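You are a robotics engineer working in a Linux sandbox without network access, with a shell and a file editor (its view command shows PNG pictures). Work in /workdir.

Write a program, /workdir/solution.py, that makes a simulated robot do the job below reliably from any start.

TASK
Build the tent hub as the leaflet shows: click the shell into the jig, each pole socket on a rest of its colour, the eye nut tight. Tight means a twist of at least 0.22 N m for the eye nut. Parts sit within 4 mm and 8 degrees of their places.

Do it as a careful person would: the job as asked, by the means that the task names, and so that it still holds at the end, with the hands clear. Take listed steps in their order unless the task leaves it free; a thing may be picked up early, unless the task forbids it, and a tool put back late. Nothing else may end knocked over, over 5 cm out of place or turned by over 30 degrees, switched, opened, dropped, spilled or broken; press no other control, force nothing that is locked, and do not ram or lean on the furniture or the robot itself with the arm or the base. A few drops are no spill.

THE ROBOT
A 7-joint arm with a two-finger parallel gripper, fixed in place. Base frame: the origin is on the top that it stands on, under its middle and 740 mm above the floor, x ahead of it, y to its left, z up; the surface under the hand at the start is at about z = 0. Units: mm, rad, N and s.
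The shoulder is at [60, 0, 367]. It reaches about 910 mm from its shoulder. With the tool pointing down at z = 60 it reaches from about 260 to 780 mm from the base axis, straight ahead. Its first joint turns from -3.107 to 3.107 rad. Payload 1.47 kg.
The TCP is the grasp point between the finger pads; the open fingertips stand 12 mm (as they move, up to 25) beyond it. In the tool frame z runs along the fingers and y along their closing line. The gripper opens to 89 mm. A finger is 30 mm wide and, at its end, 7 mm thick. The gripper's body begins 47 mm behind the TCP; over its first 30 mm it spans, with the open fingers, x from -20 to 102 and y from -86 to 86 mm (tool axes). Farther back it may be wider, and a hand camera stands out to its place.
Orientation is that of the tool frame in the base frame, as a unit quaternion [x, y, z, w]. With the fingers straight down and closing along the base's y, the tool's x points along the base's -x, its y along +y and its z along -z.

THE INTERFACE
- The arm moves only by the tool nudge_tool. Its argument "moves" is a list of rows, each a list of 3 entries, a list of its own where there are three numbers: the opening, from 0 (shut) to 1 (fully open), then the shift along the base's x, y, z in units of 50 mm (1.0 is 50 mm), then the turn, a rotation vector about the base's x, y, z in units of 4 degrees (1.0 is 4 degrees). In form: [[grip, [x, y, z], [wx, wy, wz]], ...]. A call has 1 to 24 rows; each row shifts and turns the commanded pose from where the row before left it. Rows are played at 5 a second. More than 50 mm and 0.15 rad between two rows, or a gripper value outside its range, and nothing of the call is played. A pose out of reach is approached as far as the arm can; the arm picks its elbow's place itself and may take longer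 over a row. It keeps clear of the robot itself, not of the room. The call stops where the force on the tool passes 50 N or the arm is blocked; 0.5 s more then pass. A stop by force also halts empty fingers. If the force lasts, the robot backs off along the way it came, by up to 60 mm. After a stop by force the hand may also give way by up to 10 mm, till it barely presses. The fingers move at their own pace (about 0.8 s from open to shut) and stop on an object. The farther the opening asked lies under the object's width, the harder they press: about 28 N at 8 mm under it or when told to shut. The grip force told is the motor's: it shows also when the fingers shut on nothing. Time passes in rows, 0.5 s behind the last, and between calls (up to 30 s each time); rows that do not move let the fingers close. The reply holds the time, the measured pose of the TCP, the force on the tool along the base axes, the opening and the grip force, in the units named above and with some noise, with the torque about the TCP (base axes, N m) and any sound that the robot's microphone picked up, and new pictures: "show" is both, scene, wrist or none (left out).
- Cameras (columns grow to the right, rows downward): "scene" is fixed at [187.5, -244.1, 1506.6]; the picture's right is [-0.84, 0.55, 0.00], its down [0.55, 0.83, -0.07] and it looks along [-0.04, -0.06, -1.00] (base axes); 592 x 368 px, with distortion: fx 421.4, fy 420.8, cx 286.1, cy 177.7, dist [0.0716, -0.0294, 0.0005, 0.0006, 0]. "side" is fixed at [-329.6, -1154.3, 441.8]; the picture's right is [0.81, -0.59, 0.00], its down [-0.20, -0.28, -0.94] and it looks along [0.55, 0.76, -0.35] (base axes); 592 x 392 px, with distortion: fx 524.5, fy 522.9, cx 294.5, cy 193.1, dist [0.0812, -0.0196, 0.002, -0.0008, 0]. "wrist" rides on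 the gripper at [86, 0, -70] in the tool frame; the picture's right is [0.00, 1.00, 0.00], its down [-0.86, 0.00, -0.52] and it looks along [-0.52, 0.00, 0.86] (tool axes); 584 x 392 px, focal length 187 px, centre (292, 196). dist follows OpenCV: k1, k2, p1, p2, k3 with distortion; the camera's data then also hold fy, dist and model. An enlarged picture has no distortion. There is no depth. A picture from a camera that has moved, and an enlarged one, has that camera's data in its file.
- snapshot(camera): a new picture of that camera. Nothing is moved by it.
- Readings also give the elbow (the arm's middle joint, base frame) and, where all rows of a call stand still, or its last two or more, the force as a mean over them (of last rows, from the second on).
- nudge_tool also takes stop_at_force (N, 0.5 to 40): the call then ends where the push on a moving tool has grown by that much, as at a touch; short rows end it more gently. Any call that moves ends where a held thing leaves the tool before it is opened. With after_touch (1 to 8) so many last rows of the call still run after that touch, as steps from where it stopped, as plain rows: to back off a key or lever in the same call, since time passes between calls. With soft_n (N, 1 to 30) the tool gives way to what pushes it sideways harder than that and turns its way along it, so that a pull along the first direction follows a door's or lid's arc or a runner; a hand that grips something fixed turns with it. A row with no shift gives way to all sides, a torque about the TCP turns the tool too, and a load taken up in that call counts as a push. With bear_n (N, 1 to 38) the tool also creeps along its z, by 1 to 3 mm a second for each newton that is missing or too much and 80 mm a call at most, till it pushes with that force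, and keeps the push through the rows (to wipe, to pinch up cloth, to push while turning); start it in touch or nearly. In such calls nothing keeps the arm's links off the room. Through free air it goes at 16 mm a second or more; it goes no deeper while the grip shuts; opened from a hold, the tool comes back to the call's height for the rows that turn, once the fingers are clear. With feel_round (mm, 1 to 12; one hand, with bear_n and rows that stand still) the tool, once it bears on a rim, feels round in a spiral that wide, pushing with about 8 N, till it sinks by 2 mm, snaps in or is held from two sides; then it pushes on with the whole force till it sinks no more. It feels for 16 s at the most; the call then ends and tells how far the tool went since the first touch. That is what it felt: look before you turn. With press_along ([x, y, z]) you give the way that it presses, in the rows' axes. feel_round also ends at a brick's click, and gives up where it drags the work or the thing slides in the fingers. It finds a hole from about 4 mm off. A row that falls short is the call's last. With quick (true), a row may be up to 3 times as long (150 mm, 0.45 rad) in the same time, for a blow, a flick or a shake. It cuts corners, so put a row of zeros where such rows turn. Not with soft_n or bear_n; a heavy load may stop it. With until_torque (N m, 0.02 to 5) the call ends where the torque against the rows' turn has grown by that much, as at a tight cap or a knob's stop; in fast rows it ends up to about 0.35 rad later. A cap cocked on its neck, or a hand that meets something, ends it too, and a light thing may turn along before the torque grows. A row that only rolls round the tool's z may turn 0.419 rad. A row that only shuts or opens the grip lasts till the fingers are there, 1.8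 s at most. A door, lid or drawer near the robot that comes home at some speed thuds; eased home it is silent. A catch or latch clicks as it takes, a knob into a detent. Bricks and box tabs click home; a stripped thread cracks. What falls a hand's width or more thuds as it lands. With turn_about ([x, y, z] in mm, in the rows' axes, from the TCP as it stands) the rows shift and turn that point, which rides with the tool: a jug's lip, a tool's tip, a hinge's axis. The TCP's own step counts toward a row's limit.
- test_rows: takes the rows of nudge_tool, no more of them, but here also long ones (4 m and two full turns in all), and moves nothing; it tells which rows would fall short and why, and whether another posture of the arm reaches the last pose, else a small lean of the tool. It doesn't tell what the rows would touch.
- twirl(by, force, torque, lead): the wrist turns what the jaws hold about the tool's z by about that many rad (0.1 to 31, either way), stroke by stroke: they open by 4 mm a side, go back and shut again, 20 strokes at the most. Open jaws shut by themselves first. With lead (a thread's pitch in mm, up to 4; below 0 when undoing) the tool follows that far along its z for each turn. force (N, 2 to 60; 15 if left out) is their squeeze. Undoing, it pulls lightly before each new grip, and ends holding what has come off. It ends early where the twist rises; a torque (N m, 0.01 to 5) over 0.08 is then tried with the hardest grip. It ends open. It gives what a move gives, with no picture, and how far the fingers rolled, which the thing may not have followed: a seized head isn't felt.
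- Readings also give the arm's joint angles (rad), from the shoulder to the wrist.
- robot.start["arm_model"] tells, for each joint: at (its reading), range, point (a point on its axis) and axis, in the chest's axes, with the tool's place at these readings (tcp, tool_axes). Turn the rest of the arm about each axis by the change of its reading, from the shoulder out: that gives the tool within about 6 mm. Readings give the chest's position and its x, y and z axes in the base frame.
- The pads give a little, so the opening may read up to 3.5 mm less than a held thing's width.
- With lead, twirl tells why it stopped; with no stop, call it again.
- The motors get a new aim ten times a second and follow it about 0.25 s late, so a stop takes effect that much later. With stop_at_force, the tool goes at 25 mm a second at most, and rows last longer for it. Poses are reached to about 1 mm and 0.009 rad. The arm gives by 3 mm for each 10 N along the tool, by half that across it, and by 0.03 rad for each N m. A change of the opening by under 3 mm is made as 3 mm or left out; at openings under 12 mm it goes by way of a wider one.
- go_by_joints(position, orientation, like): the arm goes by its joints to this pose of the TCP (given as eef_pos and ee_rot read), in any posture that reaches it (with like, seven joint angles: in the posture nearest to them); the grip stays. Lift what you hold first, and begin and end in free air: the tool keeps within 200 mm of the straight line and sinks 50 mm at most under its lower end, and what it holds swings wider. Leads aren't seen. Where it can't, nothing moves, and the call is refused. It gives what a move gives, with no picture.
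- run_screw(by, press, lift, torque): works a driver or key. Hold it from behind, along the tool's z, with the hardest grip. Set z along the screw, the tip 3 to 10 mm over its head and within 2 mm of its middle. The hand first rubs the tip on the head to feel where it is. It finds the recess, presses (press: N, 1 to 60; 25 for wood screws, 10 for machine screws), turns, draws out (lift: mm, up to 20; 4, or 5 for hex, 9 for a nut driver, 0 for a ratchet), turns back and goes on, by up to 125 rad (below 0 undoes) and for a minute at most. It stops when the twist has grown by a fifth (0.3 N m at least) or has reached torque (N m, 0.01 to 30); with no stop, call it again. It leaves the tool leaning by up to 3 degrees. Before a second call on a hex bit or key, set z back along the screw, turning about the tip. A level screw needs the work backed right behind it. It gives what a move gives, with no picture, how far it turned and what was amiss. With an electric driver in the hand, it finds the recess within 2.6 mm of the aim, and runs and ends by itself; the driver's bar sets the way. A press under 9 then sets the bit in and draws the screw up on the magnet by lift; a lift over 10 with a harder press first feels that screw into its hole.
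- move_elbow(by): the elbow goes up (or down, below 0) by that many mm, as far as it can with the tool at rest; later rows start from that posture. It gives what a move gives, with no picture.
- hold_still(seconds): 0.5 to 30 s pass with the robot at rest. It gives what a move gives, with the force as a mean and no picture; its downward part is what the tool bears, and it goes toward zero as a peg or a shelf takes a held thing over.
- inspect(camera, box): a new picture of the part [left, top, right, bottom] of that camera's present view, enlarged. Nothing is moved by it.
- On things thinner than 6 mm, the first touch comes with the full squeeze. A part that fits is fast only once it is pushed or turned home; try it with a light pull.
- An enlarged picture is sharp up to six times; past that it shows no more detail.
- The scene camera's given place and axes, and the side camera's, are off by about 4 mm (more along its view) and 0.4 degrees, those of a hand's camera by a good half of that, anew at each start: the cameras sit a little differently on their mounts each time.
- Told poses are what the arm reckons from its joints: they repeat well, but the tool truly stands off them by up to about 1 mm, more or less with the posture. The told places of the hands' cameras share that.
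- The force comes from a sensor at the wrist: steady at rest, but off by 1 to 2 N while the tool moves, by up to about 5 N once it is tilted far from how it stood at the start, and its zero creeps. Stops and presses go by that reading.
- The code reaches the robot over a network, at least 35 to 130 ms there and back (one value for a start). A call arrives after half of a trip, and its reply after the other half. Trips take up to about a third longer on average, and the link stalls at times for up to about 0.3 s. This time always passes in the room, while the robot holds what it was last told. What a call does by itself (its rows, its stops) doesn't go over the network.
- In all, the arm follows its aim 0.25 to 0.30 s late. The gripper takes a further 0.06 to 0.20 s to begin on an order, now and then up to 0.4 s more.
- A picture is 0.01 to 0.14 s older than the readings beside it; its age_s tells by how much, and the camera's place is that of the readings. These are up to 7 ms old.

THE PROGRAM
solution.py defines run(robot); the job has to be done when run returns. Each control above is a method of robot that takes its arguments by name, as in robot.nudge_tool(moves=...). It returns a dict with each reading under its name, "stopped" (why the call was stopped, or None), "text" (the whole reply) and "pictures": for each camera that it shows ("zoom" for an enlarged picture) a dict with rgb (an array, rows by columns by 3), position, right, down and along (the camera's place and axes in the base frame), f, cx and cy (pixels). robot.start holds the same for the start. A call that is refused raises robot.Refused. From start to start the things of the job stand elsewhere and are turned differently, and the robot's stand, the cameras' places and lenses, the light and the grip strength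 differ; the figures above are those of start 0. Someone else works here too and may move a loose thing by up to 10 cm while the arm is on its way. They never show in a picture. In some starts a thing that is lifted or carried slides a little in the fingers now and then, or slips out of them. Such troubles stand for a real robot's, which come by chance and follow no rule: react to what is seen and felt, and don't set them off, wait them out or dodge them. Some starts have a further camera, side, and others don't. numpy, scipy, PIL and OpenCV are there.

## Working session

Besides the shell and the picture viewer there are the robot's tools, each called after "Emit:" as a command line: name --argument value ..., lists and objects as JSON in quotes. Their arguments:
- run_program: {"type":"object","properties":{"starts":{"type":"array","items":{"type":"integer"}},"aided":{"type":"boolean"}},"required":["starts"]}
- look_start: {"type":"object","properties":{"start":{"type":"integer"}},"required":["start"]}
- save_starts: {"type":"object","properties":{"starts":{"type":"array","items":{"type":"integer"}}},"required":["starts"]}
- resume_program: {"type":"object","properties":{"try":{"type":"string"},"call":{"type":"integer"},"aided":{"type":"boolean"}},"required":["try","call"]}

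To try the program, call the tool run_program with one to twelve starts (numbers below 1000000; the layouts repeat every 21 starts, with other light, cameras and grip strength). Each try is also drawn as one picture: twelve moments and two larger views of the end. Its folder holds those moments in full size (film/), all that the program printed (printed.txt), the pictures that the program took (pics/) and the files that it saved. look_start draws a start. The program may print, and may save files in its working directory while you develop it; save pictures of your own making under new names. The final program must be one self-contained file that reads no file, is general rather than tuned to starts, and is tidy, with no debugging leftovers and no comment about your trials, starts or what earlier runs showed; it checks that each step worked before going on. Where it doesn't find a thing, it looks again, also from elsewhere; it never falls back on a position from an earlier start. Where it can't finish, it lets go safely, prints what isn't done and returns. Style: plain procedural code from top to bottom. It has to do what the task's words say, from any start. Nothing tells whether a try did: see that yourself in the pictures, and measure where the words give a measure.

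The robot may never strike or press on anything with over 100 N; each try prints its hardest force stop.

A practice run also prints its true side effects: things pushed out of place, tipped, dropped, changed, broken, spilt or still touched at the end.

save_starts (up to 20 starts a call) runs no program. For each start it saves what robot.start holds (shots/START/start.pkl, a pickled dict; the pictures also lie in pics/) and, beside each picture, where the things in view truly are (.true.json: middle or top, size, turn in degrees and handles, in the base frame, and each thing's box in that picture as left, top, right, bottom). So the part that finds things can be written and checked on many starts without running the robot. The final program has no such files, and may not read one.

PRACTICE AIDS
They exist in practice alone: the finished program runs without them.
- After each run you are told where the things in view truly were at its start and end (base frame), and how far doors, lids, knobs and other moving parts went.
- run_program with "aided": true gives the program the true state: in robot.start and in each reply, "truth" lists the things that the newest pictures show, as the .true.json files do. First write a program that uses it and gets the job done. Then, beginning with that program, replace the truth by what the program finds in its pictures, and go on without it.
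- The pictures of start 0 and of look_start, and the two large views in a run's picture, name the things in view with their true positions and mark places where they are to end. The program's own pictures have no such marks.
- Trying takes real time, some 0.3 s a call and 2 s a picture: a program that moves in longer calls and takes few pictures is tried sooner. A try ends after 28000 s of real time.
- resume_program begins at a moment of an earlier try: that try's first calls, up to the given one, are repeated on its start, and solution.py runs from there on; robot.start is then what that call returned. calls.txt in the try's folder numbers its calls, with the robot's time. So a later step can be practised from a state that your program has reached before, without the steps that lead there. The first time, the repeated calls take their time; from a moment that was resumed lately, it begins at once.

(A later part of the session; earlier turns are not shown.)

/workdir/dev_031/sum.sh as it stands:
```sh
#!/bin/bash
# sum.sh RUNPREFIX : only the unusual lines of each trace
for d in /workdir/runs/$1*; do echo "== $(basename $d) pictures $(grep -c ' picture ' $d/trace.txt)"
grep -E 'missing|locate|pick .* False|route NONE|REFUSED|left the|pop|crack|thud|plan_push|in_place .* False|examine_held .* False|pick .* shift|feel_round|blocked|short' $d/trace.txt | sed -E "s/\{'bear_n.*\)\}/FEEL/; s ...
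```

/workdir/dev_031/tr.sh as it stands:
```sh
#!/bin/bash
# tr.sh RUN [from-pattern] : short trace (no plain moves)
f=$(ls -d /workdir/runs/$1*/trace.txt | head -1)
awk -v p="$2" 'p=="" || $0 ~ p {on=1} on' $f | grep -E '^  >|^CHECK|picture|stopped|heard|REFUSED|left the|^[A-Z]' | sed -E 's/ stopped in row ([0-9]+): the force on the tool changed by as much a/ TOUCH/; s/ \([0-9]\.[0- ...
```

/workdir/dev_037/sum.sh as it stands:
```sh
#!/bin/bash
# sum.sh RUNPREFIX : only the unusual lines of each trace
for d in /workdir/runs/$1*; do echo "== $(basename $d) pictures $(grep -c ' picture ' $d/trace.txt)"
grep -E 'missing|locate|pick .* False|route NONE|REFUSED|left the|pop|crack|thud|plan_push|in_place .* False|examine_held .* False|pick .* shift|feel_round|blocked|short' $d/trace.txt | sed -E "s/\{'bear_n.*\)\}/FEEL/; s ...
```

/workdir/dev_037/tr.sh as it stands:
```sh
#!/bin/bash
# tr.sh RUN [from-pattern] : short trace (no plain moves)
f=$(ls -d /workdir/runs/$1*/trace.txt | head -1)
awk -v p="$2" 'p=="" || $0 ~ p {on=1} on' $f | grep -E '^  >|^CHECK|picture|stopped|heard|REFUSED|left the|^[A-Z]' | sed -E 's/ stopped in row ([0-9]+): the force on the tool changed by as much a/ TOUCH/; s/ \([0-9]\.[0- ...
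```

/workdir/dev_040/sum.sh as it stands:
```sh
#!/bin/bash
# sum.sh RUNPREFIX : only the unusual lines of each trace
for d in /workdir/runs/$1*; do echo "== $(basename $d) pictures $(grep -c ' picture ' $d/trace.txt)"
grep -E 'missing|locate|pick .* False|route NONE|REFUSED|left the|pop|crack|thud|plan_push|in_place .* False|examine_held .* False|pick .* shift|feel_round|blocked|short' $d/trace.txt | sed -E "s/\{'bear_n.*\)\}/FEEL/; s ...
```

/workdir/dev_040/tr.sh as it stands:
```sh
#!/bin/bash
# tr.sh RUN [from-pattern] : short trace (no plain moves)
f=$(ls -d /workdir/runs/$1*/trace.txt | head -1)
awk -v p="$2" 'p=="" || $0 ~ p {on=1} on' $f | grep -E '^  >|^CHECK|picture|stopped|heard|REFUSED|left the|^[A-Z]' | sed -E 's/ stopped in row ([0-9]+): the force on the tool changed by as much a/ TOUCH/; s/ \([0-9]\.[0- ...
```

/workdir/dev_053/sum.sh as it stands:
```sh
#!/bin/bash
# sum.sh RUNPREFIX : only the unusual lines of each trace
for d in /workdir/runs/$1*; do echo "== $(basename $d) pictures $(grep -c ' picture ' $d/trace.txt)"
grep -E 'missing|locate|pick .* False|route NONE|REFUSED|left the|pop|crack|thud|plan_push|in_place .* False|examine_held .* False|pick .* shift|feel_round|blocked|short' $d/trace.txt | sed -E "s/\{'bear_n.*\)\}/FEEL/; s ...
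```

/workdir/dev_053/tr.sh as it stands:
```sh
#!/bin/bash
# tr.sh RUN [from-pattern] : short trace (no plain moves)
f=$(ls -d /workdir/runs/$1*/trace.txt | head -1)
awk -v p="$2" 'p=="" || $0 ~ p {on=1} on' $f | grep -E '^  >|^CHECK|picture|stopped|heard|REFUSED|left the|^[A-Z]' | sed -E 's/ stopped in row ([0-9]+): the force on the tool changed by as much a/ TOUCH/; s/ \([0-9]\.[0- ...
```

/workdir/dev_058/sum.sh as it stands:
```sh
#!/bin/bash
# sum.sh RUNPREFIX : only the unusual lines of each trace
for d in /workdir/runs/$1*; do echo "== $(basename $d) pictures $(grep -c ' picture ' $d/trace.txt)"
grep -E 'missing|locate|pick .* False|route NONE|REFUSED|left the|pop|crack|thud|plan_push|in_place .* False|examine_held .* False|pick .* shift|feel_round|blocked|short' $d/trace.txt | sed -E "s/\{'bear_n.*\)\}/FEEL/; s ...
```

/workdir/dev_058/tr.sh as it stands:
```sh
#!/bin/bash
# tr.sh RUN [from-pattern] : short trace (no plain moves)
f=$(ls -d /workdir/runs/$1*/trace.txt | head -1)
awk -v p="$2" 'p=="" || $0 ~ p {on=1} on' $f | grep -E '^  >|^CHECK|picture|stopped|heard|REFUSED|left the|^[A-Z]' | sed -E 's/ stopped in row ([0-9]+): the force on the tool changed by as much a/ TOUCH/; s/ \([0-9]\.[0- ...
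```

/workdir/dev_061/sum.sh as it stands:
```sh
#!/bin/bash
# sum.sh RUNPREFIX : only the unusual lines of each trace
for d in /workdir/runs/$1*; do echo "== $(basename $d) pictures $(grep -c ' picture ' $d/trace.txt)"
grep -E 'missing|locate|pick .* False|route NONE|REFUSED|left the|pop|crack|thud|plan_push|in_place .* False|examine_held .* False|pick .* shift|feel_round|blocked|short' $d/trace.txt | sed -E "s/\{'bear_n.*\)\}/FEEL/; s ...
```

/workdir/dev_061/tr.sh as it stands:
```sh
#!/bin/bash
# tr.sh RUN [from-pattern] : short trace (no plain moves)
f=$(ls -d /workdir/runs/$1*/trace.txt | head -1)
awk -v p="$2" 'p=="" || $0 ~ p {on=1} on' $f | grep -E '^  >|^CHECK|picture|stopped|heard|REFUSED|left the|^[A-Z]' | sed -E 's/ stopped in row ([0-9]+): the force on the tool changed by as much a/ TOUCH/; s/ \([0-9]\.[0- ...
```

Emit:
run_program --starts '[142,143,144,145,146,147,148,149,150,151,152,153]'

```text
start 142: the program ran to its end; ended at 852 s after 458 calls; force stops 0; side effects: none; picture: runs/063_start142/film.png
truly, at the start (base frame, mm): buffer ring middle [626.0, -297.0, 9.0], turned -95.0 degrees; blue pole socket middle [261.0, -71.0, 9.0], turned 115.0 degrees; blue pole socket middle [386.0, 11.0, 17.0], turned 45.0 degrees; blue pole socket middle [482.0, 90.0, 9.0], turned -117.0 degrees; blue pole socket middle [330.0, 68.0, 17.0], turned 45.0 degrees; red pole socket middle [336.0, -226.0, 9.0], turned -107.0 degrees; red pole socket middle [409.0, 170.0, 9.0], turned -126.0 degrees; hub cover middle [798.0, -217.0, 9.0], turned 37.0 degrees; thick washer middle [754.0, -413.0, 4.0], turned 44.0 degrees; hub shell middle [433.0, -321.0, 33.0], turned -69.0 degrees; eye nut middle [657.0, -367.0, 9.0], turned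 146.0 degrees
truly, at the end (base frame, mm): buffer ring middle [523.0, -113.0, 26.0], turned -82.0 degrees; blue pole socket middle [572.0, -163.0, 26.0], turned -44.0 degrees; blue pole socket middle [591.0, -96.0, 26.0], turned 16.0 degrees; blue pole socket middle [475.0, -63.0, 26.0], turned 136.0 degrees; blue pole socket middle [542.0, -46.0, 26.0], turned 76.0 degrees; red pole socket middle [504.0, -180.0, 26.0], turned -104.0 degrees; red pole socket middle [455.0, -130.0, 26.0], turned -164.0 degrees; hub cover middle [523.0, -114.0, 45.0], turned 33.0 degrees; thick washer middle [523.0, -113.0, 58.0], turned 55.0 degrees; hub shell middle [523.0, -113.0, 38.0], turned -48.0 degrees; eye nut middle [523.0, -113.0, 88.0], turned -65.0 degrees; leaflet middle [710.0, 123.0, 133.0], turned -50.0 degrees; socket rest middle [318.0, 85.0, 9.0], turned -45.0 degrees
The tent hub is built and the eye nut is tight.

start 143: the program ran to its end; ended at 820 s after 446 calls; force stops 0; side effects: none; picture: runs/063_start143/film.png
truly, at the start (base frame, mm): buffer ring middle [773.0, -347.0, 9.0], turned -124.0 degrees; blue pole socket middle [185.0, 254.0, 9.0], turned 75.0 degrees; blue pole socket middle [380.0, 17.0, 17.0], turned 64.0 degrees; blue pole socket middle [482.0, 95.0, 9.0], turned 10.0 degrees; blue pole socket middle [379.0, -89.0, 9.0], turned 59.0 degrees; red pole socket middle [236.0, 87.0, 17.0], turned 64.0 degrees; red pole socket middle [303.0, 17.0, 17.0], turned -89.0 degrees; hub cover middle [824.0, -237.0, 9.0], turned 19.0 degrees; thick washer middle [389.0, -333.0, 4.0], turned 31.0 degrees; hub shell middle [678.0, -284.0, 33.0], turned 46.0 degrees; eye nut middle [387.0, -234.0, 9.0], turned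 153.0 degrees; leaflet middle [705.0, 124.0, 133.0], turned -43.0 degrees; socket rest middle [292.0, 64.0, 9.0], turned -26.0 degrees
truly, at the end (base frame, mm): buffer ring middle [523.0, -113.0, 26.0], turned -109.0 degrees; blue pole socket middle [591.0, -96.0, 26.0], turned 15.0 degrees; blue pole socket middle [542.0, -47.0, 26.0], turned 75.0 degrees; blue pole socket middle [572.0, -162.0, 26.0], turned -45.0 degrees; blue pole socket middle [474.0, -64.0, 26.0], turned 135.0 degrees; red pole socket middle [457.0, -131.0, 26.0], turned -165.0 degrees; red pole socket middle [506.0, -181.0, 26.0], turned -105.0 degrees; hub cover middle [523.0, -113.0, 45.0], turned 19.0 degrees; thick washer middle [524.0, -113.0, 58.0], turned 61.0 degrees; hub shell middle [523.0, -113.0, 38.0], turned 75.0 degrees; eye nut middle [523.0, -113.0, 88.0], turned -60.0 degrees; leaflet middle [705.0, 124.0, 133.0], turned -43.0 degrees; socket rest middle [291.0, 64.0, 9.0], turned -26.0 degrees
The tent hub is built and the eye nut is tight.

start 144: the program ran to its end; ended at 836 s after 435 calls; force stops 0; side effects: none; picture: runs/063_start144/film.png
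truly, at the start (base frame, mm): buffer ring middle [381.0, 453.0, 9.0], turned -174.0 degrees; blue pole socket middle [167.0, 244.0, 9.0], turned -74.0 degrees; blue pole socket middle [207.0, 56.0, 9.0], turned -25.0 degrees; blue pole socket middle [160.0, 402.0, 9.0], turned -127.0 degrees; blue pole socket middle [41.0, 427.0, 9.0], turned 143.0 degrees; red pole socket middle [-46.0, 278.0, 17.0], turned 88.0 degrees; red pole socket middle [74.0, 275.0, 17.0], turned 88.0 degrees; hub cover middle [716.0, 363.0, 9.0], turned 84.0 degrees; thick washer middle [553.0, 245.0, 4.0], turned -54.0 degrees; hub shell middle [518.0, 402.0, 33.0], turned -130.0 degrees; eye nut middle [680.0, 221.0, 9.0], turned -83.0 degrees
truly, at the end (base frame, mm): buffer ring middle [300.0, 290.0, 26.0], turned -174.0 degrees; blue pole socket middle [335.0, 349.0, 26.0], turned 60.0 degrees; blue pole socket middle [368.0, 289.0, 26.0], turned 0.0 degrees; blue pole socket middle [230.0, 290.0, 26.0], turned -180.0 degrees; blue pole socket middle [266.0, 350.0, 26.0], turned 120.0 degrees; red pole socket middle [266.0, 230.0, 26.0], turned -120.0 degrees; red pole socket middle [335.0, 230.0, 26.0], turned -60.0 degrees; hub cover middle [301.0, 290.0, 45.0], turned 99.0 degrees; thick washer middle [300.0, 290.0, 58.0], turned -25.0 degrees; hub shell middle [300.0, 290.0, 38.0], turned -120.0 degrees; eye nut middle [300.0, 290.0, 88.0], turned -1.0 degrees; leaflet middle [289.0, 595.0, 133.0], turned 1.0 degrees; socket rest middle [14.0, 281.0, 9.0], turned -2.0 degrees
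The tent hub is built and the eye nut is tight.

start 145: the program ran to its end; ended at 1174 s after 600 calls; force stops 0; side effects: none; picture: runs/063_start145/film.png
truly, at the start (base frame, mm): buffer ring middle [279.0, -208.0, 9.0], turned -148.0 degrees; blue pole socket middle [181.0, -7.0, 9.0], turned 132.0 degrees; blue pole socket middle [373.0, 137.0, 9.0], turned -37.0 degrees; blue pole socket middle [302.0, 318.0, 9.0], turned -3.0 degrees; blue pole socket middle [261.0, 235.0, 9.0], turned 114.0 degrees; red pole socket middle [186.0, -71.0, 9.0], turned -80.0 degrees; red pole socket middle [524.0, 20.0, 9.0], turned 100.0 degrees; hub cover middle [632.0, -341.0, 9.0], turned 179.0 degrees; thick washer middle [369.0, -253.0, 4.0], turned -2.0 degrees; hub shell middle [525.0, -197.0, 33.0], turned 105.0 degrees; eye nut middle [384.0, -351.0, 9.0], turned -9.0 degrees
truly, at the end (base frame, mm): buffer ring middle [382.0, -43.0, 26.0], turned -169.0 degrees; blue pole socket middle [333.0, 6.0, 26.0], turned 135.0 degrees; blue pole socket middle [450.0, -24.0, 26.0], turned 15.0 degrees; blue pole socket middle [431.0, -91.0, 26.0], turned -45.0 degrees; blue pole socket middle [400.0, 24.0, 26.0], turned 75.0 degrees; red pole socket middle [315.0, -60.0, 26.0], turned -165.0 degrees; red pole socket middle [365.0, -109.0, 26.0], turned -105.0 degrees; hub cover middle [382.0, -42.0, 45.0], turned -151.0 degrees; thick washer middle [382.0, -42.0, 58.0], turned 27.0 degrees; hub shell middle [382.0, -42.0, 38.0], turned 135.0 degrees; eye nut middle [382.0, -42.0, 88.0], turned -61.0 degrees; leaflet middle [636.0, 124.0, 133.0], turned -46.0 degrees; socket rest middle [177.0, 156.0, 9.0], turned -45.0 degrees
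The tent hub is built and the eye nut is tight.

start 146: the program ran to its end; ended at 786 s after 422 calls; force stops 0; side effects: none; picture: runs/063_start146/film.png
truly, at the start (base frame, mm): buffer ring middle [561.0, 79.0, 9.0], turned -100.0 degrees; blue pole socket middle [100.0, 381.0, 9.0], turned -155.0 degrees; blue pole socket middle [238.0, 415.0, 9.0], turned -21.0 degrees; blue pole socket middle [399.0, 111.0, 9.0], turned -27.0 degrees; blue pole socket middle [155.0, 245.0, 17.0], turned 88.0 degrees; red pole socket middle [75.0, 249.0, 17.0], turned 88.0 degrees; red pole socket middle [250.0, 252.0, 17.0], turned 159.0 degrees; hub cover middle [784.0, 366.0, 9.0], turned -68.0 degrees; thick washer middle [510.0, 450.0, 4.0], turned -68.0 degrees; hub shell middle [630.0, 302.0, 33.0], turned 16.0 degrees; eye nut middle [692.0, 76.0, 9.0], turned -76.0 degrees
truly, at the end (base frame, mm): buffer ring middle [450.0, 290.0, 26.0], turned -84.0 degrees; blue pole socket middle [381.0, 290.0, 26.0], turned 180.0 degrees; blue pole socket middle [519.0, 289.0, 26.0], turned 0.0 degrees; blue pole socket middle [485.0, 350.0, 26.0], turned 60.0 degrees; blue pole socket middle [415.0, 351.0, 26.0], turned 120.0 degrees; red pole socket middle [485.0, 228.0, 26.0], turned -60.0 degrees; red pole socket middle [415.0, 231.0, 26.0], turned -120.0 degrees; hub cover middle [451.0, 290.0, 45.0], turned -68.0 degrees; thick washer middle [450.0, 290.0, 58.0], turned -84.0 degrees; hub shell middle [450.0, 290.0, 38.0], turned 0.0 degrees; eye nut middle [450.0, 290.0, 88.0], turned 164.0 degrees; leaflet middle [538.0, 604.0, 133.0], turned -3.0 degrees; socket rest middle [135.0, 250.0, 9.0], turned -2.0 degrees
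The tent hub is built and the eye nut is tight.

start 147: the program ran to its end; ended at 941 s after 469 calls; force stops 0; side effects: none; picture: runs/063_start147/film.png
truly, at the start (base frame, mm): buffer ring middle [105.0, -546.0, 9.0], turned 166.0 degrees; blue pole socket middle [350.0, -99.0, 9.0], turned -135.0 degrees; blue pole socket middle [231.0, -165.0, 17.0], turned 0.0 degrees; blue pole socket middle [386.0, 33.0, 9.0], turned -139.0 degrees; blue pole socket middle [259.0, 32.0, 17.0], turned 87.0 degrees; red pole socket middle [29.0, -227.0, 9.0], turned -94.0 degrees; red pole socket middle [221.0, -213.0, 9.0], turned -176.0 degrees; hub cover middle [-8.0, -582.0, 9.0], turned 92.0 degrees; thick washer middle [221.0, -549.0, 4.0], turned 94.0 degrees; hub shell middle [342.0, -694.0, 33.0], turned 28.0 degrees; eye nut middle [375.0, -520.0, 9.0], turned 168.0 degrees
truly, at the end (base frame, mm): buffer ring middle [240.0, -350.0, 26.0], turned 165.0 degrees; blue pole socket middle [300.0, -315.0, 26.0], turned 30.0 degrees; blue pole socket middle [300.0, -384.0, 26.0], turned -30.0 degrees; blue pole socket middle [240.0, -281.0, 26.0], turned 90.0 degrees; blue pole socket middle [240.0, -418.0, 26.0], turned -90.0 degrees; red pole socket middle [180.0, -385.0, 26.0], turned -150.0 degrees; red pole socket middle [180.0, -315.0, 26.0], turned 150.0 degrees; hub cover middle [240.0, -350.0, 45.0], turned 135.0 degrees; thick washer middle [240.0, -350.0, 58.0], turned 120.0 degrees; hub shell middle [240.0, -350.0, 38.0], turned 31.0 degrees; eye nut middle [240.0, -350.0, 88.0], turned -123.0 degrees; leaflet middle [522.0, -396.0, 133.0], turned -90.0 degrees; socket rest middle [235.0, -65.0, 9.0], turned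 -90.0 degrees
The tent hub is built and the eye nut is tight.

start 148: the program ran to its end; ended at 891 s after 466 calls; force stops 0; side effects: none; picture: runs/063_start148/film.png
truly, at the start (base frame, mm): buffer ring middle [621.0, -496.0, 9.0], turned -28.0 degrees; blue pole socket middle [130.0, 288.0, 9.0], turned 5.0 degrees; blue pole socket middle [316.0, -130.0, 9.0], turned 90.0 degrees; blue pole socket middle [288.0, 155.0, 17.0], turned -135.0 degrees; blue pole socket middle [267.0, -65.0, 9.0], turned 170.0 degrees; red pole socket middle [238.0, 160.0, 17.0], turned 45.0 degrees; red pole socket middle [468.0, 85.0, 9.0], turned 23.0 degrees; hub cover middle [697.0, -178.0, 9.0], turned -77.0 degrees; thick washer middle [836.0, -228.0, 4.0], turned -169.0 degrees; hub shell middle [376.0, -263.0, 33.0], turned -16.0 degrees; eye nut middle [673.0, -342.0, 9.0], turned -102.0 degrees; leaflet middle [699.0, 105.0, 133.0], turned -44.0 degrees
truly, at the end (base frame, mm): buffer ring middle [488.0, -78.0, 26.0], turned -4.0 degrees; blue pole socket middle [537.0, -126.0, 26.0], turned -45.0 degrees; blue pole socket middle [439.0, -29.0, 26.0], turned 135.0 degrees; blue pole socket middle [556.0, -60.0, 26.0], turned 15.0 degrees; blue pole socket middle [507.0, -10.0, 26.0], turned 75.0 degrees; red pole socket middle [421.0, -95.0, 26.0], turned -165.0 degrees; red pole socket middle [471.0, -144.0, 26.0], turned -105.0 degrees; hub cover middle [488.0, -78.0, 45.0], turned -77.0 degrees; thick washer middle [488.0, -78.0, 58.0], turned -168.0 degrees; hub shell middle [488.0, -78.0, 38.0], turned 15.0 degrees; eye nut middle [488.0, -78.0, 88.0], turned 119.0 degrees; leaflet middle [699.0, 105.0, 133.0],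 turned -44.0 degrees; socket rest middle [283.0, 120.0, 9.0], turned -45.0 degrees
The tent hub is built and the eye nut is tight.

start 149: the program ran to its end; ended at 742 s after 415 calls; force stops 0; side effects: none; picture: runs/063_start149/film.png
truly, at the start (base frame, mm): buffer ring middle [603.0, -438.0, 9.0], turned 49.0 degrees; blue pole socket middle [302.0, 289.0, 9.0], turned -5.0 degrees; blue pole socket middle [410.0, 120.0, 9.0], turned -23.0 degrees; blue pole socket middle [198.0, -21.0, 9.0], turned -20.0 degrees; blue pole socket middle [363.0, 212.0, 9.0], turned -109.0 degrees; red pole socket middle [294.0, -196.0, 9.0], turned -57.0 degrees; red pole socket middle [64.0, 253.0, 9.0], turned -108.0 degrees; hub cover middle [798.0, -301.0, 9.0], turned 48.0 degrees; thick washer middle [449.0, -253.0, 4.0], turned -180.0 degrees; hub shell middle [638.0, -182.0, 33.0], turned -37.0 degrees; eye nut middle [544.0, -310.0, 9.0], turned -150.0 degrees; leaflet middle [680.0, 135.0, 133.0], turned -53.0 degrees; socket rest middle [247.0, 156.0, 9.0], turned -45.0 degrees
truly, at the end (base frame, mm): buffer ring middle [452.0, -42.0, 26.0], turned 110.0 degrees; blue pole socket middle [501.0, -92.0, 26.0], turned -45.0 degrees; blue pole socket middle [519.0, -25.0, 26.0], turned 15.0 degrees; blue pole socket middle [471.0, 23.0, 26.0], turned 75.0 degrees; blue pole socket middle [403.0, 7.0, 26.0], turned 135.0 degrees; red pole socket middle [435.0, -109.0, 26.0], turned -105.0 degrees; red pole socket middle [386.0, -61.0, 26.0], turned -166.0 degrees; hub cover middle [453.0, -43.0, 45.0], turned 62.0 degrees; thick washer middle [453.0, -43.0, 58.0], turned -150.0 degrees; hub shell middle [453.0, -42.0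, 38.0], turned -45.0 degrees; eye nut middle [453.0, -42.0, 88.0], turned -61.0 degrees; leaflet middle [680.0, 135.0, 133.0], turned -53.0 degrees; socket rest middle [247.0, 156.0, 9.0], turned -45.0 degrees
The tent hub is built and the eye nut is tight.

start 150: the program ran to its end; ended at 859 s after 474 calls; force stops 0; side effects: none; picture: runs/063_start150/film.png
truly, at the start (base frame, mm): buffer ring middle [685.0, -381.0, 9.0], turned -70.0 degrees; blue pole socket middle [74.0, 308.0, 9.0], turned -132.0 degrees; blue pole socket middle [248.0, 159.0, 17.0], turned -35.0 degrees; blue pole socket middle [276.0, 274.0, 9.0], turned 149.0 degrees; blue pole socket middle [412.0, 200.0, 9.0], turned -98.0 degrees; red pole socket middle [385.0, 341.0, 9.0], turned -112.0 degrees; red pole socket middle [242.0, -132.0, 9.0], turned 97.0 degrees; hub cover middle [739.0, -268.0, 9.0], turned 34.0 degrees; thick washer middle [489.0, -279.0, 4.0], turned 26.0 degrees; hub shell middle [558.0, -148.0, 33.0], turned 108.0 degrees; eye nut middle [344.0, -224.0, 9.0], turned 154.0 degrees; socket rest middle [212.0, 191.0, 9.0], turned -45.0 degrees; leaflet middle [656.0, 199.0, 133.0], turned -49.0 degrees
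truly, at the end (base frame, mm): buffer ring middle [417.0, -7.0, 26.0], turned -39.0 degrees; blue pole socket middle [468.0, -57.0, 26.0], turned -45.0 degrees; blue pole socket middle [483.0, 11.0, 26.0], turned 15.0 degrees; blue pole socket middle [436.0, 60.0, 26.0], turned 75.0 degrees; blue pole socket middle [369.0, 42.0, 26.0], turned 135.0 degrees; red pole socket middle [351.0, -25.0, 26.0], turned -165.0 degrees; red pole socket middle [399.0, -73.0, 26.0], turned -105.0 degrees; hub cover middle [417.0, -7.0, 45.0], turned 49.0 degrees; thick washer middle [418.0, -7.0, 58.0], turned 56.0 degrees; hub shell middle [417.0, -7.0, 38.0], turned 135.0 degrees; eye nut middle [417.0, -7.0, 88.0], turned -46.0 degrees; leaflet middle [656.0, 199.0, 133.0], turned -49.0 degrees; socket rest middle [212.0, 191.0, 9.0], turned -45.0 degrees
The tent hub is built and the eye nut is tight.

start 151: the program ran to its end; ended at 1055 s after 510 calls; force stops 0; side effects: none; picture: runs/063_start151/film.png
truly, at the start (base frame, mm): buffer ring middle [456.0, 136.0, 9.0], turned 1.0 degrees; blue pole socket middle [572.0, -583.0, 9.0], turned 152.0 degrees; blue pole socket middle [484.0, -422.0, 9.0], turned -111.0 degrees; blue pole socket middle [666.0, -199.0, 9.0], turned 70.0 degrees; blue pole socket middle [733.0, -250.0, 9.0], turned -130.0 degrees; red pole socket middle [580.0, -491.0, 9.0], turned -23.0 degrees; red pole socket middle [571.0, -327.0, 9.0], turned -117.0 degrees; hub cover middle [225.0, -102.0, 9.0], turned 21.0 degrees; thick washer middle [557.0, -59.0, 4.0], turned -97.0 degrees; hub shell middle [397.0, 24.0, 33.0], turned -128.0 degrees; eye nut middle [351.0, -154.0, 9.0], turned 122.0 degrees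; leaflet middle [204.0, -413.0, 133.0], turned 133.0 degrees
truly, at the end (base frame, mm): buffer ring middle [466.0, -241.0, 26.0], turned -57.0 degrees; blue pole socket middle [418.0, -192.0, 26.0], turned 135.0 degrees; blue pole socket middle [449.0, -307.0, 26.0], turned -105.0 degrees; blue pole socket middle [516.0, -290.0, 26.0], turned -45.0 degrees; blue pole socket middle [399.0, -258.0, 26.0], turned -166.0 degrees; red pole socket middle [533.0, -223.0, 26.0], turned 15.0 degrees; red pole socket middle [484.0, -175.0, 26.0], turned 75.0 degrees; hub cover middle [466.0, -240.0, 45.0], turned 24.0 degrees; thick washer middle [467.0, -241.0, 58.0], turned -128.0 degrees; hub shell middle [467.0, -241.0, 38.0], turned -104.0 degrees; eye nut middle [467.0, -241.0, 88.0], turned -78.0 degrees; leaflet middle [204.0, -413.0, 133.0], turned 133.0 degrees; socket rest middle [672.0, -439.0, 9.0], turned 135.0 degrees
The tent hub is built and the eye nut is tight.

start 152: the program ran to its end; ended at 826 s after 441 calls; force stops 0; side effects: none; picture: runs/063_start152/film.png
truly, at the start (base frame, mm): buffer ring middle [11.0, -530.0, 9.0], turned -178.0 degrees; blue pole socket middle [395.0, 121.0, 17.0], turned -128.0 degrees; blue pole socket middle [644.0, 53.0, 9.0], turned -23.0 degrees; blue pole socket middle [417.0, -162.0, 9.0], turned 81.0 degrees; blue pole socket middle [532.0, 73.0, 9.0], turned -126.0 degrees; red pole socket middle [173.0, -4.0, 9.0], turned 21.0 degrees; red pole socket middle [338.0, 71.0, 17.0], turned -34.0 degrees; hub cover middle [-142.0, -423.0, 9.0], turned -13.0 degrees; thick washer middle [290.0, -330.0, 4.0], turned 69.0 degrees; hub shell middle [10.0, -252.0, 33.0],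 turned -83.0 degrees; eye nut middle [180.0, -438.0, 9.0], turned -74.0 degrees; leaflet middle [490.0, -354.0, 133.0], turned -131.0 degrees
truly, at the end (base frame, mm): buffer ring middle [241.0, -170.0, 26.0], turned -124.0 degrees; blue pole socket middle [308.0, -189.0, 26.0], turned -14.0 degrees; blue pole socket middle [257.0, -237.0, 26.0], turned -73.0 degrees; blue pole socket middle [291.0, -121.0, 26.0], turned 46.0 degrees; blue pole socket middle [191.0, -218.0, 26.0], turned -134.0 degrees; red pole socket middle [224.0, -104.0, 26.0], turned 106.0 degrees; red pole socket middle [174.0, -151.0, 26.0], turned 166.0 degrees; hub cover middle [241.0, -169.0, 45.0], turned 60.0 degrees; thick washer middle [241.0, -170.0, 58.0], turned 83.0 degrees; hub shell middle [240.0, -170.0, 38.0], turned -18.0 degrees; eye nut middle [240.0, -170.0, 88.0], turned 85.0 degrees; leaflet middle [490.0, -354.0, 133.0], turned -131.0 degrees; socket rest middle [375.0, 118.0, 9.0], turned -124.0 degrees
The tent hub is built and the eye nut is tight.

start 153: the program ran to its end; ended at 852 s after 447 calls; force stops 0; side effects: none; picture: runs/063_start153/film.png
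truly, at the start (base frame, mm): buffer ring middle [340.0, -245.0, 9.0], turned 107.0 degrees; blue pole socket middle [167.0, 258.0, 9.0], turned 18.0 degrees; blue pole socket middle [246.0, -198.0, 9.0], turned -160.0 degrees; blue pole socket middle [482.0, 48.0, 9.0], turned -46.0 degrees; blue pole socket middle [359.0, 173.0, 9.0], turned 145.0 degrees; red pole socket middle [238.0, 89.0, 17.0], turned 45.0 degrees; red pole socket middle [322.0, 4.0, 17.0], turned 45.0 degrees; hub cover middle [741.0, -476.0, 9.0], turned -134.0 degrees; thick washer middle [667.0, -414.0, 4.0], turned 58.0 degrees; hub shell middle [683.0, -229.0, 33.0], turned -106.0 degrees; eye nut middle [439.0, -356.0, 9.0], turned 11.0 degrees
truly, at the end (base frame, mm): buffer ring middle [488.0, -148.0, 26.0], turned 121.0 degrees; blue pole socket middle [553.0, -131.0, 26.0], turned 15.0 degrees; blue pole socket middle [439.0, -99.0, 26.0], turned 135.0 degrees; blue pole socket middle [537.0, -198.0, 26.0], turned -45.0 degrees; blue pole socket middle [506.0, -82.0, 26.0], turned 75.0 degrees; red pole socket middle [423.0, -167.0, 26.0], turned -165.0 degrees; red pole socket middle [470.0, -216.0, 26.0], turned -105.0 degrees; hub cover middle [488.0, -148.0, 45.0], turned -120.0 degrees; thick washer middle [488.0, -149.0, 58.0], turned 73.0 degrees; hub shell middle [488.0, -148.0, 38.0], turned -105.0 degrees; eye nut middle [488.0, -148.0, 88.0], turned 103.0 degrees; leaflet middle [780.0, -3.0, 133.0], turned -46.0 degrees; socket rest middle [283.0, 50.0, 9.0], turned -45.0 degrees
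The tent hub is built and the eye nut is tight.
```

```bash
cd /workdir; for d in runs/063*; do echo $d $(grep -oE "heard: [a-z ,]+" $d/trace.txt | cut -c8- | tr '\n' '|') T=$(grep -B2 'tighten end' $d/trace.txt | head -1 | grep -oE ' T [-0-9.]+'); done; N=12 W=130 dev/sum.sh 063 | grep -v "survey missing \[\]"
```

```text
runs/063_start142 snap|pop|snap| T= T 0.02
runs/063_start143 snap| T= T 0.34
runs/063_start144 snap| T= T 0.37
runs/063_start145 snap| T= T 0.32
runs/063_start146 snap| T= T 0.39
runs/063_start147 snap| T= T 0.36
runs/063_start148 snap| T= T 0.32
runs/063_start149 snap| T= T 0.33
runs/063_start150 snap| T= T 0.37
runs/063_start151 snap| T= T 0.39
runs/063_start152 snap|pop|snap| T= T 0.0
runs/063_start153 snap| T= T 0.38
== 063_start142 pictures 64
  > locate shell mark 0.16 [ 433.5 -320.     0.2] tilt 0.5 yaw 47.6 (44.1s)
102 nudge 2 FEEL t223 [ 523.8 -112.6   58. ] F [-0.2, 0.2, 0.5] T 0.0 w 35.6 10.1  stopped in row 2: it sank and bears again, or i
259 nudge 2 FEEL t475 [ 521.3 -111.2   83.8] F [-0.8, 0.0, 0.9] T 0.03 w 29.5 28.1  stopped in row 2: it sank and bears again, or 
305 nudge 24 {'stop_at_force': 4} t552 [ 524.2 -112.5  115.4] F [-1.3, 1.5, 0.7] T 0.01 w 7.9 27.7  stopped in row 13: the force o
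426 nudge 2  t824 [ 521.  -112.7  108.3] F [-0.4, -0.8, 0.3] T 0.0 w 12.2 0.0  stopped in row 2: DROP
== 063_start143 pictures 64
186 nudge 1  t324 [377.5 -86.7  82.9] F [0.0, 1.5, -1.2] T 0.02 w 14.0 0.0  stopped in row 1: DROP
  > locate blue socket mark 0.08 [375.6 -96.2   9.2] tilt 89.0 yaw 57.0
238 nudge 2 FEEL t423 [ 521.5 -114.    70.3] F [5.5, 6.1, 7.8] T -0.09 w 37.6 27.4   mean force: [0.63, 1.27, 6.03] | the tool wen
426 nudge 2  t802 [ 522.5 -111.4  108.1] F [0.0, 1.0, -0.7] T -0.02 w 13.2 0.1  stopped in row 2: DROP
== 063_start144 pictures 63
  > plan_pick blue socket seat cost inf False op None
  > plan_pick blue socket shift cost inf False op None
  > plan_push blue socket ('[147.8 303.4  34.8] tilt 0.0 yaw 15.7', array([152., 290.,  35.]), array([164., 247.,  35.]))
  > plan_pick blue socket seat cost inf False op None
  > plan_pick blue socket shift cost 18.4 [191.3 165.6  34. ] tilt 43.0 yaw -83.1 op 24.3
  > plan_pick blue socket shift cost 14.5 [193.9 158.9  34.5] tilt 43.0 yaw -82.8 op 29.8
  > pick blue socket shift True
== 063_start145 pictures 109
73 go_by   t145 [383.9 -71.3 117.3] F [-0.5, -1.1, 0.1] T -0.01 w 31.8 0.0 [-0.35  0.04  0.13  2.75 -0.06  0.35  0.74] DROP
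  > locate buffer ring mark -0.07 [468.  -27.   29.7] tilt 89.5 yaw 151.4
  > locate buffer ring mark -0.00 [467.1 -27.4  29.1] tilt 89.5 yaw 151.6
  > plan_pick buffer ring seat cost inf False op None
  > plan_pick buffer ring shift cost inf False op None
  > plan_push buffer ring ('[442.5  12.9  45.5] tilt 0.0 yaw -58.6', array([455.,  -8.,  46.]), array([478., -46.,  46.]))
  > plan_pick buffer ring seat cost inf False op None
  > plan_pick buffer ring shift cost inf False op None
  > locate buffer ring mark -0.09 [457.7 -19.4  29.7] tilt 89.8 yaw -56.6
  > locate buffer ring mark -0.00 [457.4 -19.7  29.4] tilt 89.8 yaw -56.2
  > plan_pick buffer ring seat cost inf False op None
== 063_start146 pictures 64
  > route NONE
110 nudge 4  t203 [244.3 253.5  73.9] F [-0.5, -0.1, 1.3] T 0.01 w 13.7 0.0  stopped in row 4: DROP
  > locate red socket mark 0.10 [248.9 249.7  16.7] tilt 89.3 yaw 158.3
406 nudge 2  t770 [449.4 288.4 108.7] F [-0.2, 0.8, 1.2] T 0.03 w 13.2 0.1  stopped in row 2: DROP
== 063_start147 pictures 74
  > plan_pick red socket seat cost inf False op None
  > plan_pick red socket shift cost 11.2 [ 178.4 -216.7   32. ] tilt 28.0 yaw 5.4 op 29.8
  > plan_pick red socket shift cost 9.6 [ 178.5 -216.6   32. ] tilt 28.0 yaw 4.2 op 24.3
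  > pick red socket shift True
236 nudge 4  t430 [ 219.9 -548.1   60.8] F [0.2, 0.2, -0.1] T 0.0 w 0.0 22.4  stopped in row 4: DROP
  > locate washer mark 0.09 [ 222.8 -547.3    1.5] tilt 5.8 yaw -16.8
277 go_by   t503 [ 160.5 -514.1   85.4] F [-2.1, -1.0, 0.4] T -0.02 w 0.0 19.2 [-1.35  0.65 -0.05  1.84  0.11  0.81 -2.32] DROP
  > locate eye nut mark -0.11 [ 172.5 -545.9   15.6] tilt 76.8 yaw -164.4 (25.7s)
  > locate eye nut mark 0.09 [ 172.7 -546.    15.8] tilt 76.6 yaw -164.4 (18.6s)
452 nudge 2  t924 [ 239.4 -350.6  108. ] F [0.1, -0.4, 0.5] T -0.01 w 13.3 0.0  stopped in row 2: DROP
== 063_start148 pictures 78
86 nudge 2 FEEL t197 [492.1 -76.5  56.8] F [5.1, -7.0, 4.2] T -0.3 w 35.8 13.0   mean force: [0.78, -0.21, 6.58] | the tool went s
220 nudge 4  t411 [ 696.6 -177.6   66. ] F [0.0, 0.0, -0.9] T -0.02 w 14.4 2.2  stopped in row 4: DROP
  > locate cover mark 0.07 [ 696.7 -176.5    0.7] tilt 0.5 yaw 171.2 (10.0s)
238 nudge 4  t451 [ 698.  -177.7   65.6] F [0.2, 0.1, -0.9] T -0.03 w 21.1 1.5  stopped in row 4: DROP
  > locate cover mark 0.07 [ 697.8 -176.9    0.6] tilt 0.5 yaw 0.0
283 nudge 2 FEEL t534 [485.6 -77.2  85.2] F [-0.7, 0.3, 1.0] T -0.02 w 29.4 27.8  stopped in row 2: it sank and bears again, or is
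442 nudge 2  t869 [488.6 -78.  107.5] F [0.0, 0.6, -0.8] T -0.02 w 13.1 0.0  stopped in row 2: DROP
== 063_start149 pictures 61
== 063_start150 pictures 81
188 go_by   t321 [355.2 261.6 107.4] F [7.5, -6.6, 1.2] T -0.07 w 12.2 0.1 [ 0.68  0.23  0.04  2.51  0.06  0.43 -0.87] DROP
  > locate blue socket mark 0.14 [420.2 297.4   9.5] tilt 88.9 yaw -94.7
  > plan_pick eye nut shift cost 3.2 [ 344.7 -220.    25.7] tilt 0.0 yaw 65.0 op 50.8
  > plan_pick eye nut shift cost 1.7 [ 345.6 -219.5   25.7] tilt 0.0 yaw 64.2 op 50.8
  > pick eye nut shift True
455 nudge 2  t840 [419.1  -8.1 107.9] F [1.1, 0.0, -0.6] T -0.08 w 9.4 3.8  stopped in row 2: DROP
== 063_start151 pictures 73
  > locate shell mark 0.14 [ 469.2 -243.     8.5] tilt 6.7 yaw -174.0 (36.7s)
63 nudge 2 FEEL t195 [ 469.3 -241.4   69.2] F [-6.0, 2.1, 9.3] T 0.11 w 14.0 27.5   mean force: [-1.81, 2.93, 6.88] | the tool wen
101 nudge 2 FEEL t264 [ 466.2 -241.    57.1] F [-1.7, 1.4, 6.8] T -0.1 w 35.7 10.4   mean force: [-0.82, 0.23, 6.96] | the tool we
  > plan_pick red socket seat cost inf False op None
  > plan_pick red socket shift cost inf False op None
  > plan_push red socket ('[ 537.3 -392.7   34.8] tilt 0.0 yaw -117.7', array([ 548., -371.,   35.]), array([ 577., -337.,   35.])
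  > plan_pick red socket seat cost inf False op None
  > plan_pick red socket shift cost inf False op None
  > plan_push red socket ('[ 574.1 -334.5   38.9] tilt 0.0 yaw -26.9', array([ 580., -322.,   39.]), array([ 601., -282.,   39.]))
  > plan_pick eye nut stand cost inf False op None
  > plan_pick eye nut shift cost inf False op None
== 063_start152 pictures 67
6 go_by_joints REFUSED it found no way there; nothing moved
80 nudge 2 FEEL t173 [ 240.6 -170.3   57.6] F [-0.2, 1.7, 0.6] T 0.0 w 36.1 9.4  stopped in row 2: it sank and bears again, or is 
255 nudge 2 FEEL t463 [ 240.1 -171.    79.5] F [-0.1, 0.1, 0.2] T 0.02 w 30.0 27.8  stopped in row 2: it sank and bears again, or 
419 nudge 2  t807 [ 240.2 -169.3  107.4] F [-0.2, 0.0, -0.7] T 0.01 w 13.3 0.4  stopped in row 2: DROP
== 063_start153 pictures 64
79 nudge 2 FEEL t171 [ 488.6 -149.7   58.1] F [-1.0, 1.6, 7.6] T 0.09 w 35.6 9.6   mean force: [-1.22, 1.27, 7.38] | the tool went
195 nudge 4  t367 [173.8 259.6  61.5] F [-0.1, 0.3, 0.2] T 0.0 w 13.2 0.0  stopped in row 4: DROP
  > locate blue socket mark 0.11 [157.5 282.2   9. ] tilt 89.6 yaw 18.1
```

```bash
cd /workdir; W=150 dev/tr.sh 063_start142 | sed -n '12,40p'; echo ......; grep -B8 -A45 "heard: pop" runs/063_start142/trace.txt | cut -c1-140 | head -75
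```

```text
  > plan_pick shell seat cost 1.7 [ 433.2 -320.6   58.3] tilt 0.0 yaw -68.9 op 25.8
CHECKPOINT handle shell call 27
  > plan_pick shell seat cost 1.7 [ 433.2 -320.6   58.3] tilt 0.0 yaw -68.9 op 25.8
[p17]   > refit shell q 0.52 [ 433.6 -321.2    0. ] tilt 0.1 yaw 51.1 moved [ 0.3 -0.5 -0. ]
  > refit red socket q 0.52 [ 337.  -225.9    9. ] tilt 89.4 yaw -106.6 moved [ 0.8 -0.3 -0. ]
  > plan_pick shell seat cost 0.2 [ 433.6 -321.2   58.3] tilt 0.0 yaw -68.9 op 25.8
  > pick shell seat True
[p18]   > examine_held shell True [-0.1  0.  59.7] change [-0.1 -0.   1.4] turn [ 0.   0.1 -0. ] q [0.39 0.54 0.43 0.41]
40 nudge 10 {'stop_at_force': 4} t98 [ 524.3 -112.8   81.3] F [0.1, -0.2, 0.1] T 0.0 w 7.6 27.8  TOUCH 
  > set_down left 17.2 part [ 523.8 -111.8   21.4] tilt 0.2 yaw 75.0 target [ 523.6 -111.6    4.2] tilt 0.0 yaw 75.0
44 nudge 24 {'stop_at_force': 4} t106 [ 434.7 -320.6   74.8] F [0.3, -0.3, -0.1] T 0.0 w 7.6 28.0  stopped in row 14: the force on the tool changed by
[p19] [p20] [p21]   > refit red socket q 0.60 [ 336.5 -225.6    9. ] tilt 89.4 yaw -107.2 moved [-0.5  0.2 -0. ]
  > refit red socket q 0.53 [ 336.7 -226.6    9. ] tilt 89.4 yaw -106.7 moved [-0.3 -0.7 -0. ]
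  > refit red socket q 0.55 [ 336.7 -226.8    9. ] tilt 89.4 yaw -107.4 moved [-0.3 -0.9 -0. ]
  > refit buffer ring q 0.62 [ 626.8 -297.    -0.1] tilt 0.3 yaw 0.6 moved [ 0.7 -0.7 -0. ]
  > refit eye nut q 0.48 [ 643.9 -387.7   14.9] tilt 76.2 yaw 57.1 moved [ 1.7 -0.9 -0. ]
  > refit washer q 0.63 [ 756.6 -412.8   -0.1] tilt 0.2 yaw -0.2 moved [ 2.5 -0.9 -0. ]
  > locate shell mark 0.16 [ 433.5 -320.     0.2] tilt 0.5 yaw 47.6 (44.1s)
  > plan_pick shell seat cost 1.7 [ 433.6 -319.7   58.4] tilt 0.0 yaw -102.4 op 25.8
CHECKPOINT handle shell call 55
  > plan_pick shell seat cost 1.7 [ 433.6 -319.7   58.4] tilt 0.0 yaw -102.4 op 25.8
[p22]   > refit shell q 0.52 [ 433.2 -320.5    0.2] tilt 0.5 yaw 47.6 moved [-0.2 -0.4 -0. ]
  > refit red socket q 0.58 [ 336.7 -226.4    9. ] tilt 89.4 yaw -106.8 moved [ 0.2 -0.8 -0. ]
  > plan_pick shell seat cost 0.2 [ 433.3 -320.1   58.4] tilt 0.0 yaw -102.4 op 25.8
  > pick shell seat True
[p23]   > examine_held shell True [ 0.2 -0.1 58.6] change [-0.1  0.   0. ] turn [0. 0. 0.] q [0.34 0.54 0.41 0.43]
68 nudge 10 {'stop_at_force': 4} t175 [ 524.7 -113.6   65.1] F [-0.2, -0.7, 0.9] T 0.01 w 14.0 28.2  stopped in row 10: the force on the tool changed 
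  > set_down left 2.1 part [ 524.  -112.2    6.3] tilt 0.2 yaw 75.1 target [ 523.6 -111.6    4.2] tilt 0.0 yaw 75.0
77 nudge 1  t182 [ 524.5 -114.    63.5] F [-4.3, 0.5, 23.2] T 0.03 w 14.0 27.9   heard: snap
......
299 nudge 1  t539 [ 432.8 -322.    45.7] F [0.2, -0.4, 0.4] T 0.0 w 7.9 28.0   mean force: [-0.05, -0.3, 0.4]
300 nudge 4  t540 [ 433.  -322.5   81. ] F [-0.2, -0.6, -0.9] T 0.0 w 7.9 27.5   
  > pick eye nut seat True (1.1s)
301 go_by   t546 [ 525.2 -113.4  165. ] F [-0.4, -0.3, -1.0] T -0.01 w 7.9 28.3 [-0.3   0.28  0.06  2.2  -0.03  0.66 -2.57]  
302 picture 63 wrist zoom 3.5
  > examine_held eye nut True [ 0.4  0.2 45.5] change [-0.   0.2 -0. ] turn [ 0. -0. -0.] q [0.45 0.58 0.58 0.49] (0.1s)
303 nudge 1  t547 [ 525.2 -113.4  164.8] F [-0.3, -0.3, -1.0] T -0.01 w 7.9 27.5   
304 nudge 4 {'stop_at_force': 8} t549 [ 524.5 -113.6  125.2] F [-0.4, -0.1, -0.2] T 0.0 w 7.9 28.3   
305 nudge 24 {'stop_at_force': 4} t552 [ 524.2 -112.5  115.4] F [-1.3, 1.5, 0.7] T 0.01 w 7.9 27.7  stopped in row 13: the force on the tool
  > set_down left 8.3 part [ 523.8 -111.1   69.7] tilt 0.2 yaw -45.0 target [ 524.  -112.2   61.4] tilt 0.0 yaw -45.0 (0.0s)
306 nudge 1  t553 [ 524.3 -112.6  115.5] F [-2.9, 2.6, 3.2] T 0.01 w 7.9 28.0   
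307 nudge 6 {'until_torque': 0.15} t555 [ 523.9 -112.8  115.3] F [-0.2, 0.6, -0.3] T 0.05 w 7.9 28.0   
308 nudge 6 {'until_torque': 0.15} t556 [ 524.1 -112.5  114.9] F [0.9, 0.3, 0.0] T 0.0 w 7.9 27.8   
309 nudge 6 {'until_torque': 0.15} t558 [ 524.3 -112.6  114.7] F [-0.6, -1.9, 2.4] T 0.02 w 7.9 28.1   
310 nudge 6 {'until_torque': 0.15} t560 [ 523.9 -112.8  114.4] F [-0.1, -0.7, 0.6] T 0.01 w 7.9 28.0   
311 nudge 6 {'until_torque': 0.15} t562 [ 523.9 -112.6  114.2] F [-2.9, -0.5, 0.5] T 0.01 w 7.9 27.7   
312 nudge 6 {'until_torque': 0.15} t564 [ 523.4 -112.8  114. ] F [-2.2, 1.2, 0.9] T 0.04 w 7.9 27.9   
313 nudge 1  t564 [ 523.4 -113.3  114.2] F [-1.0, 1.3, -2.2] T 0.03 w 7.9 28.3   
314 nudge 1  t565 [ 523.5 -113.4  114.1] F [-1.1, 1.7, -2.3] T 0.03 w 7.9 28.2   
315 nudge 1  t566 [ 523.7 -113.8  115.3] F [-1.5, 2.1, -0.4] T 0.02 w 7.9 27.8   
316 nudge 1  t567 [ 523.7 -113.7  115.3] F [-1.2, 2.2, -2.0] T 0.03 w 7.9 27.7   
317 nudge 1  t568 [ 523.7 -113.7  115.3] F [-1.4, 2.1, -2.0] T 0.02 w 7.9 27.8   
318 nudge 1  t568 [ 523.5 -113.4  116.2] F [-0.2, 0.7, -4.2] T 0.01 w 7.9 28.0   
319 nudge 1  t569 [ 523.8 -113.7  115.4] F [-3.0, 1.2, 1.2] T 0.02 w 7.9 27.5   
320 nudge 1  t570 [ 524.2 -114.3  114.2] F [0.0, -0.5, 0.1] T 0.0 w 52.6 0.0   mean force: [-0.71, -0.09, 0.31]
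321 nudge 24  t576 [ 524.1 -114.7  115.6] F [-0.4, -0.5, -0.2] T 0.01 w 52.6 0.0   
322 nudge 1  t577 [ 523.8 -114.9  115.4] F [-0.7, -0.4, -0.1] T 0.0 w 52.6 0.0   
323 nudge 1  t578 [ 524.7 -114.8  115.1] F [-0.7, -0.3, -0.4] T 0.01 w 13.3 0.0   mean force: [-0.69, -0.34, -0.34]
324 nudge 12 {'until_torque': 0.1} t581 [ 523.4 -114.5  114.6] F [-1.5, 0.3, 0.2] T 0.04 w 13.7 0.7   
325 nudge 12 {'until_torque': 0.1} t584 [ 524.1 -114.1  114.2] F [-0.1, 0.9, -0.1] T 0.03 w 13.7 1.3   
326 nudge 12 {'until_torque': 0.1} t587 [ 523.7 -114.3  114. ] F [-0.7, -0.1, 0.2] T 0.03 w 14.0 1.1   
327 nudge 12 {'until_torque': 0.1} t590 [ 523.2 -114.3  113.6] F [-1.5, 0.4, 0.2] T 0.04 w 13.7 1.2   
328 nudge 2  t591 [ 523.6 -114.   114.1] F [-0.7, -0.1, 0.3] T 0.0 w 13.3 0.0   
329 nudge 1  t592 [ 523.6 -114.1  114.1] F [-0.6, -0.1, 0.3] T 0.0 w 52.6 0.0   mean force: [-0.71, -0.14, 0.29]
330 nudge 24  t598 [ 523.7 -114.4  114.9] F [-0.5, -0.1, -0.1] T -0.01 w 52.6 0.0   
331 nudge 1  t598 [ 523.6 -114.6  114.6] F [-0.4, -0.3, 0.0] T -0.01 w 52.6 0.1   
332 nudge 1  t600 [ 523.7 -114.5  114.6] F [-0.4, -0.3, -0.1] T 0.0 w 13.3 0.2   mean force: [-0.47, -0.27, -0.14]
333 nudge 10 {'until_torque': 0.1} t603 [ 523.2 -114.1  114.5] F [-2.1, 1.0, 0.5] T 0.04 w 13.7 0.4   
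334 nudge 10 {'until_torque': 0.1} t605 [ 523.3 -114.6  114.2] F [0.0, 1.2, -0.2] T 0.03 w 13.7 0.8   
335 nudge 10 {'until_torque': 0.1} t609 [ 523.1 -113.9  113.8] F [0.8, 1.0, 0.4] T 0.03 w 13.7 1.2   
336 nudge 10 {'until_torque': 0.1} t611 [ 522.5 -114.3  112.7] F [0.6, 0.2, 0.2] T 0.04 w 13.7 1.2   
337 nudge 10 {'until_torque': 0.1} t614 [ 522.3 -114.   112.3] F [-1.2, 0.2, 0.1] T 0.03 w 13.7 0.5   
338 nudge 2  t615 [ 522.6 -114.2  112.4] F [-0.5, -0.4, 0.1] T 0.01 w 13.3 0.0   
339 nudge 1  t616 [ 522.6 -114.2  112.4] F [-0.5, -0.3, 0.1] T 0.0 w 52.6 0.0   mean force: [-0.47, -0.39, 0.16]
340 nudge 24  t621 [ 522.2 -114.   113.3] F [-0.7, -0.3, 0.1] T 0.0 w 52.6 0.0   
341 nudge 1  t622 [ 522.4 -113.8  114.4] F [-0.8, -0.2, 0.1] T -0.01 w 52.6 0.2   
342 nudge 1  t624 [ 522.2 -113.8  113.5] F [-0.8, -0.5, 0.0] T 0.01 w 13.3 0.1   mean force: [-0.8, -0.48, -0.03]
343 nudge 10 {'until_torque': 0.1} t626 [ 521.9 -114.   113.5] F [-1.4, 1.8, 0.7] T 0.03 w 13.7 1.2   
344 nudge 10 {'until_torque': 0.1} t629 [ 522.2 -113.7  113.5] F [-1.6, 1.2, 0.4] T 0.04 w 13.7 1.0   
345 nudge 10 {'until_torque': 0.1} t631 [ 522.1 -113.7  113.3] F [0.9, 0.6, 0.6] T 0.02 w 13.7 1.3   
346 nudge 10 {'until_torque': 0.1} t634 [ 522.  -113.   112.8] F [0.4, 0.5, 0.2] T 0.03 w 13.7 0.9   
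347 nudge 10 {'until_torque': 0.1} t636 [ 522.1 -114.   112. ] F [-0.5, -1.3, 0.3] T 0.03 w 14.0 1.3   
348 nudge 2  t638 [ 521.9 -113.1  112.1] F [-0.8, -0.6, -0.3] T 0.0 w 13.3 0.1   
349 nudge 1  t639 [ 521.8 -113.4  112.2] F [-0.6, -0.7, 0.0] T 0.0 w 52.6 0.1   mean force: [-0.63, -0.59, -0.1]
```

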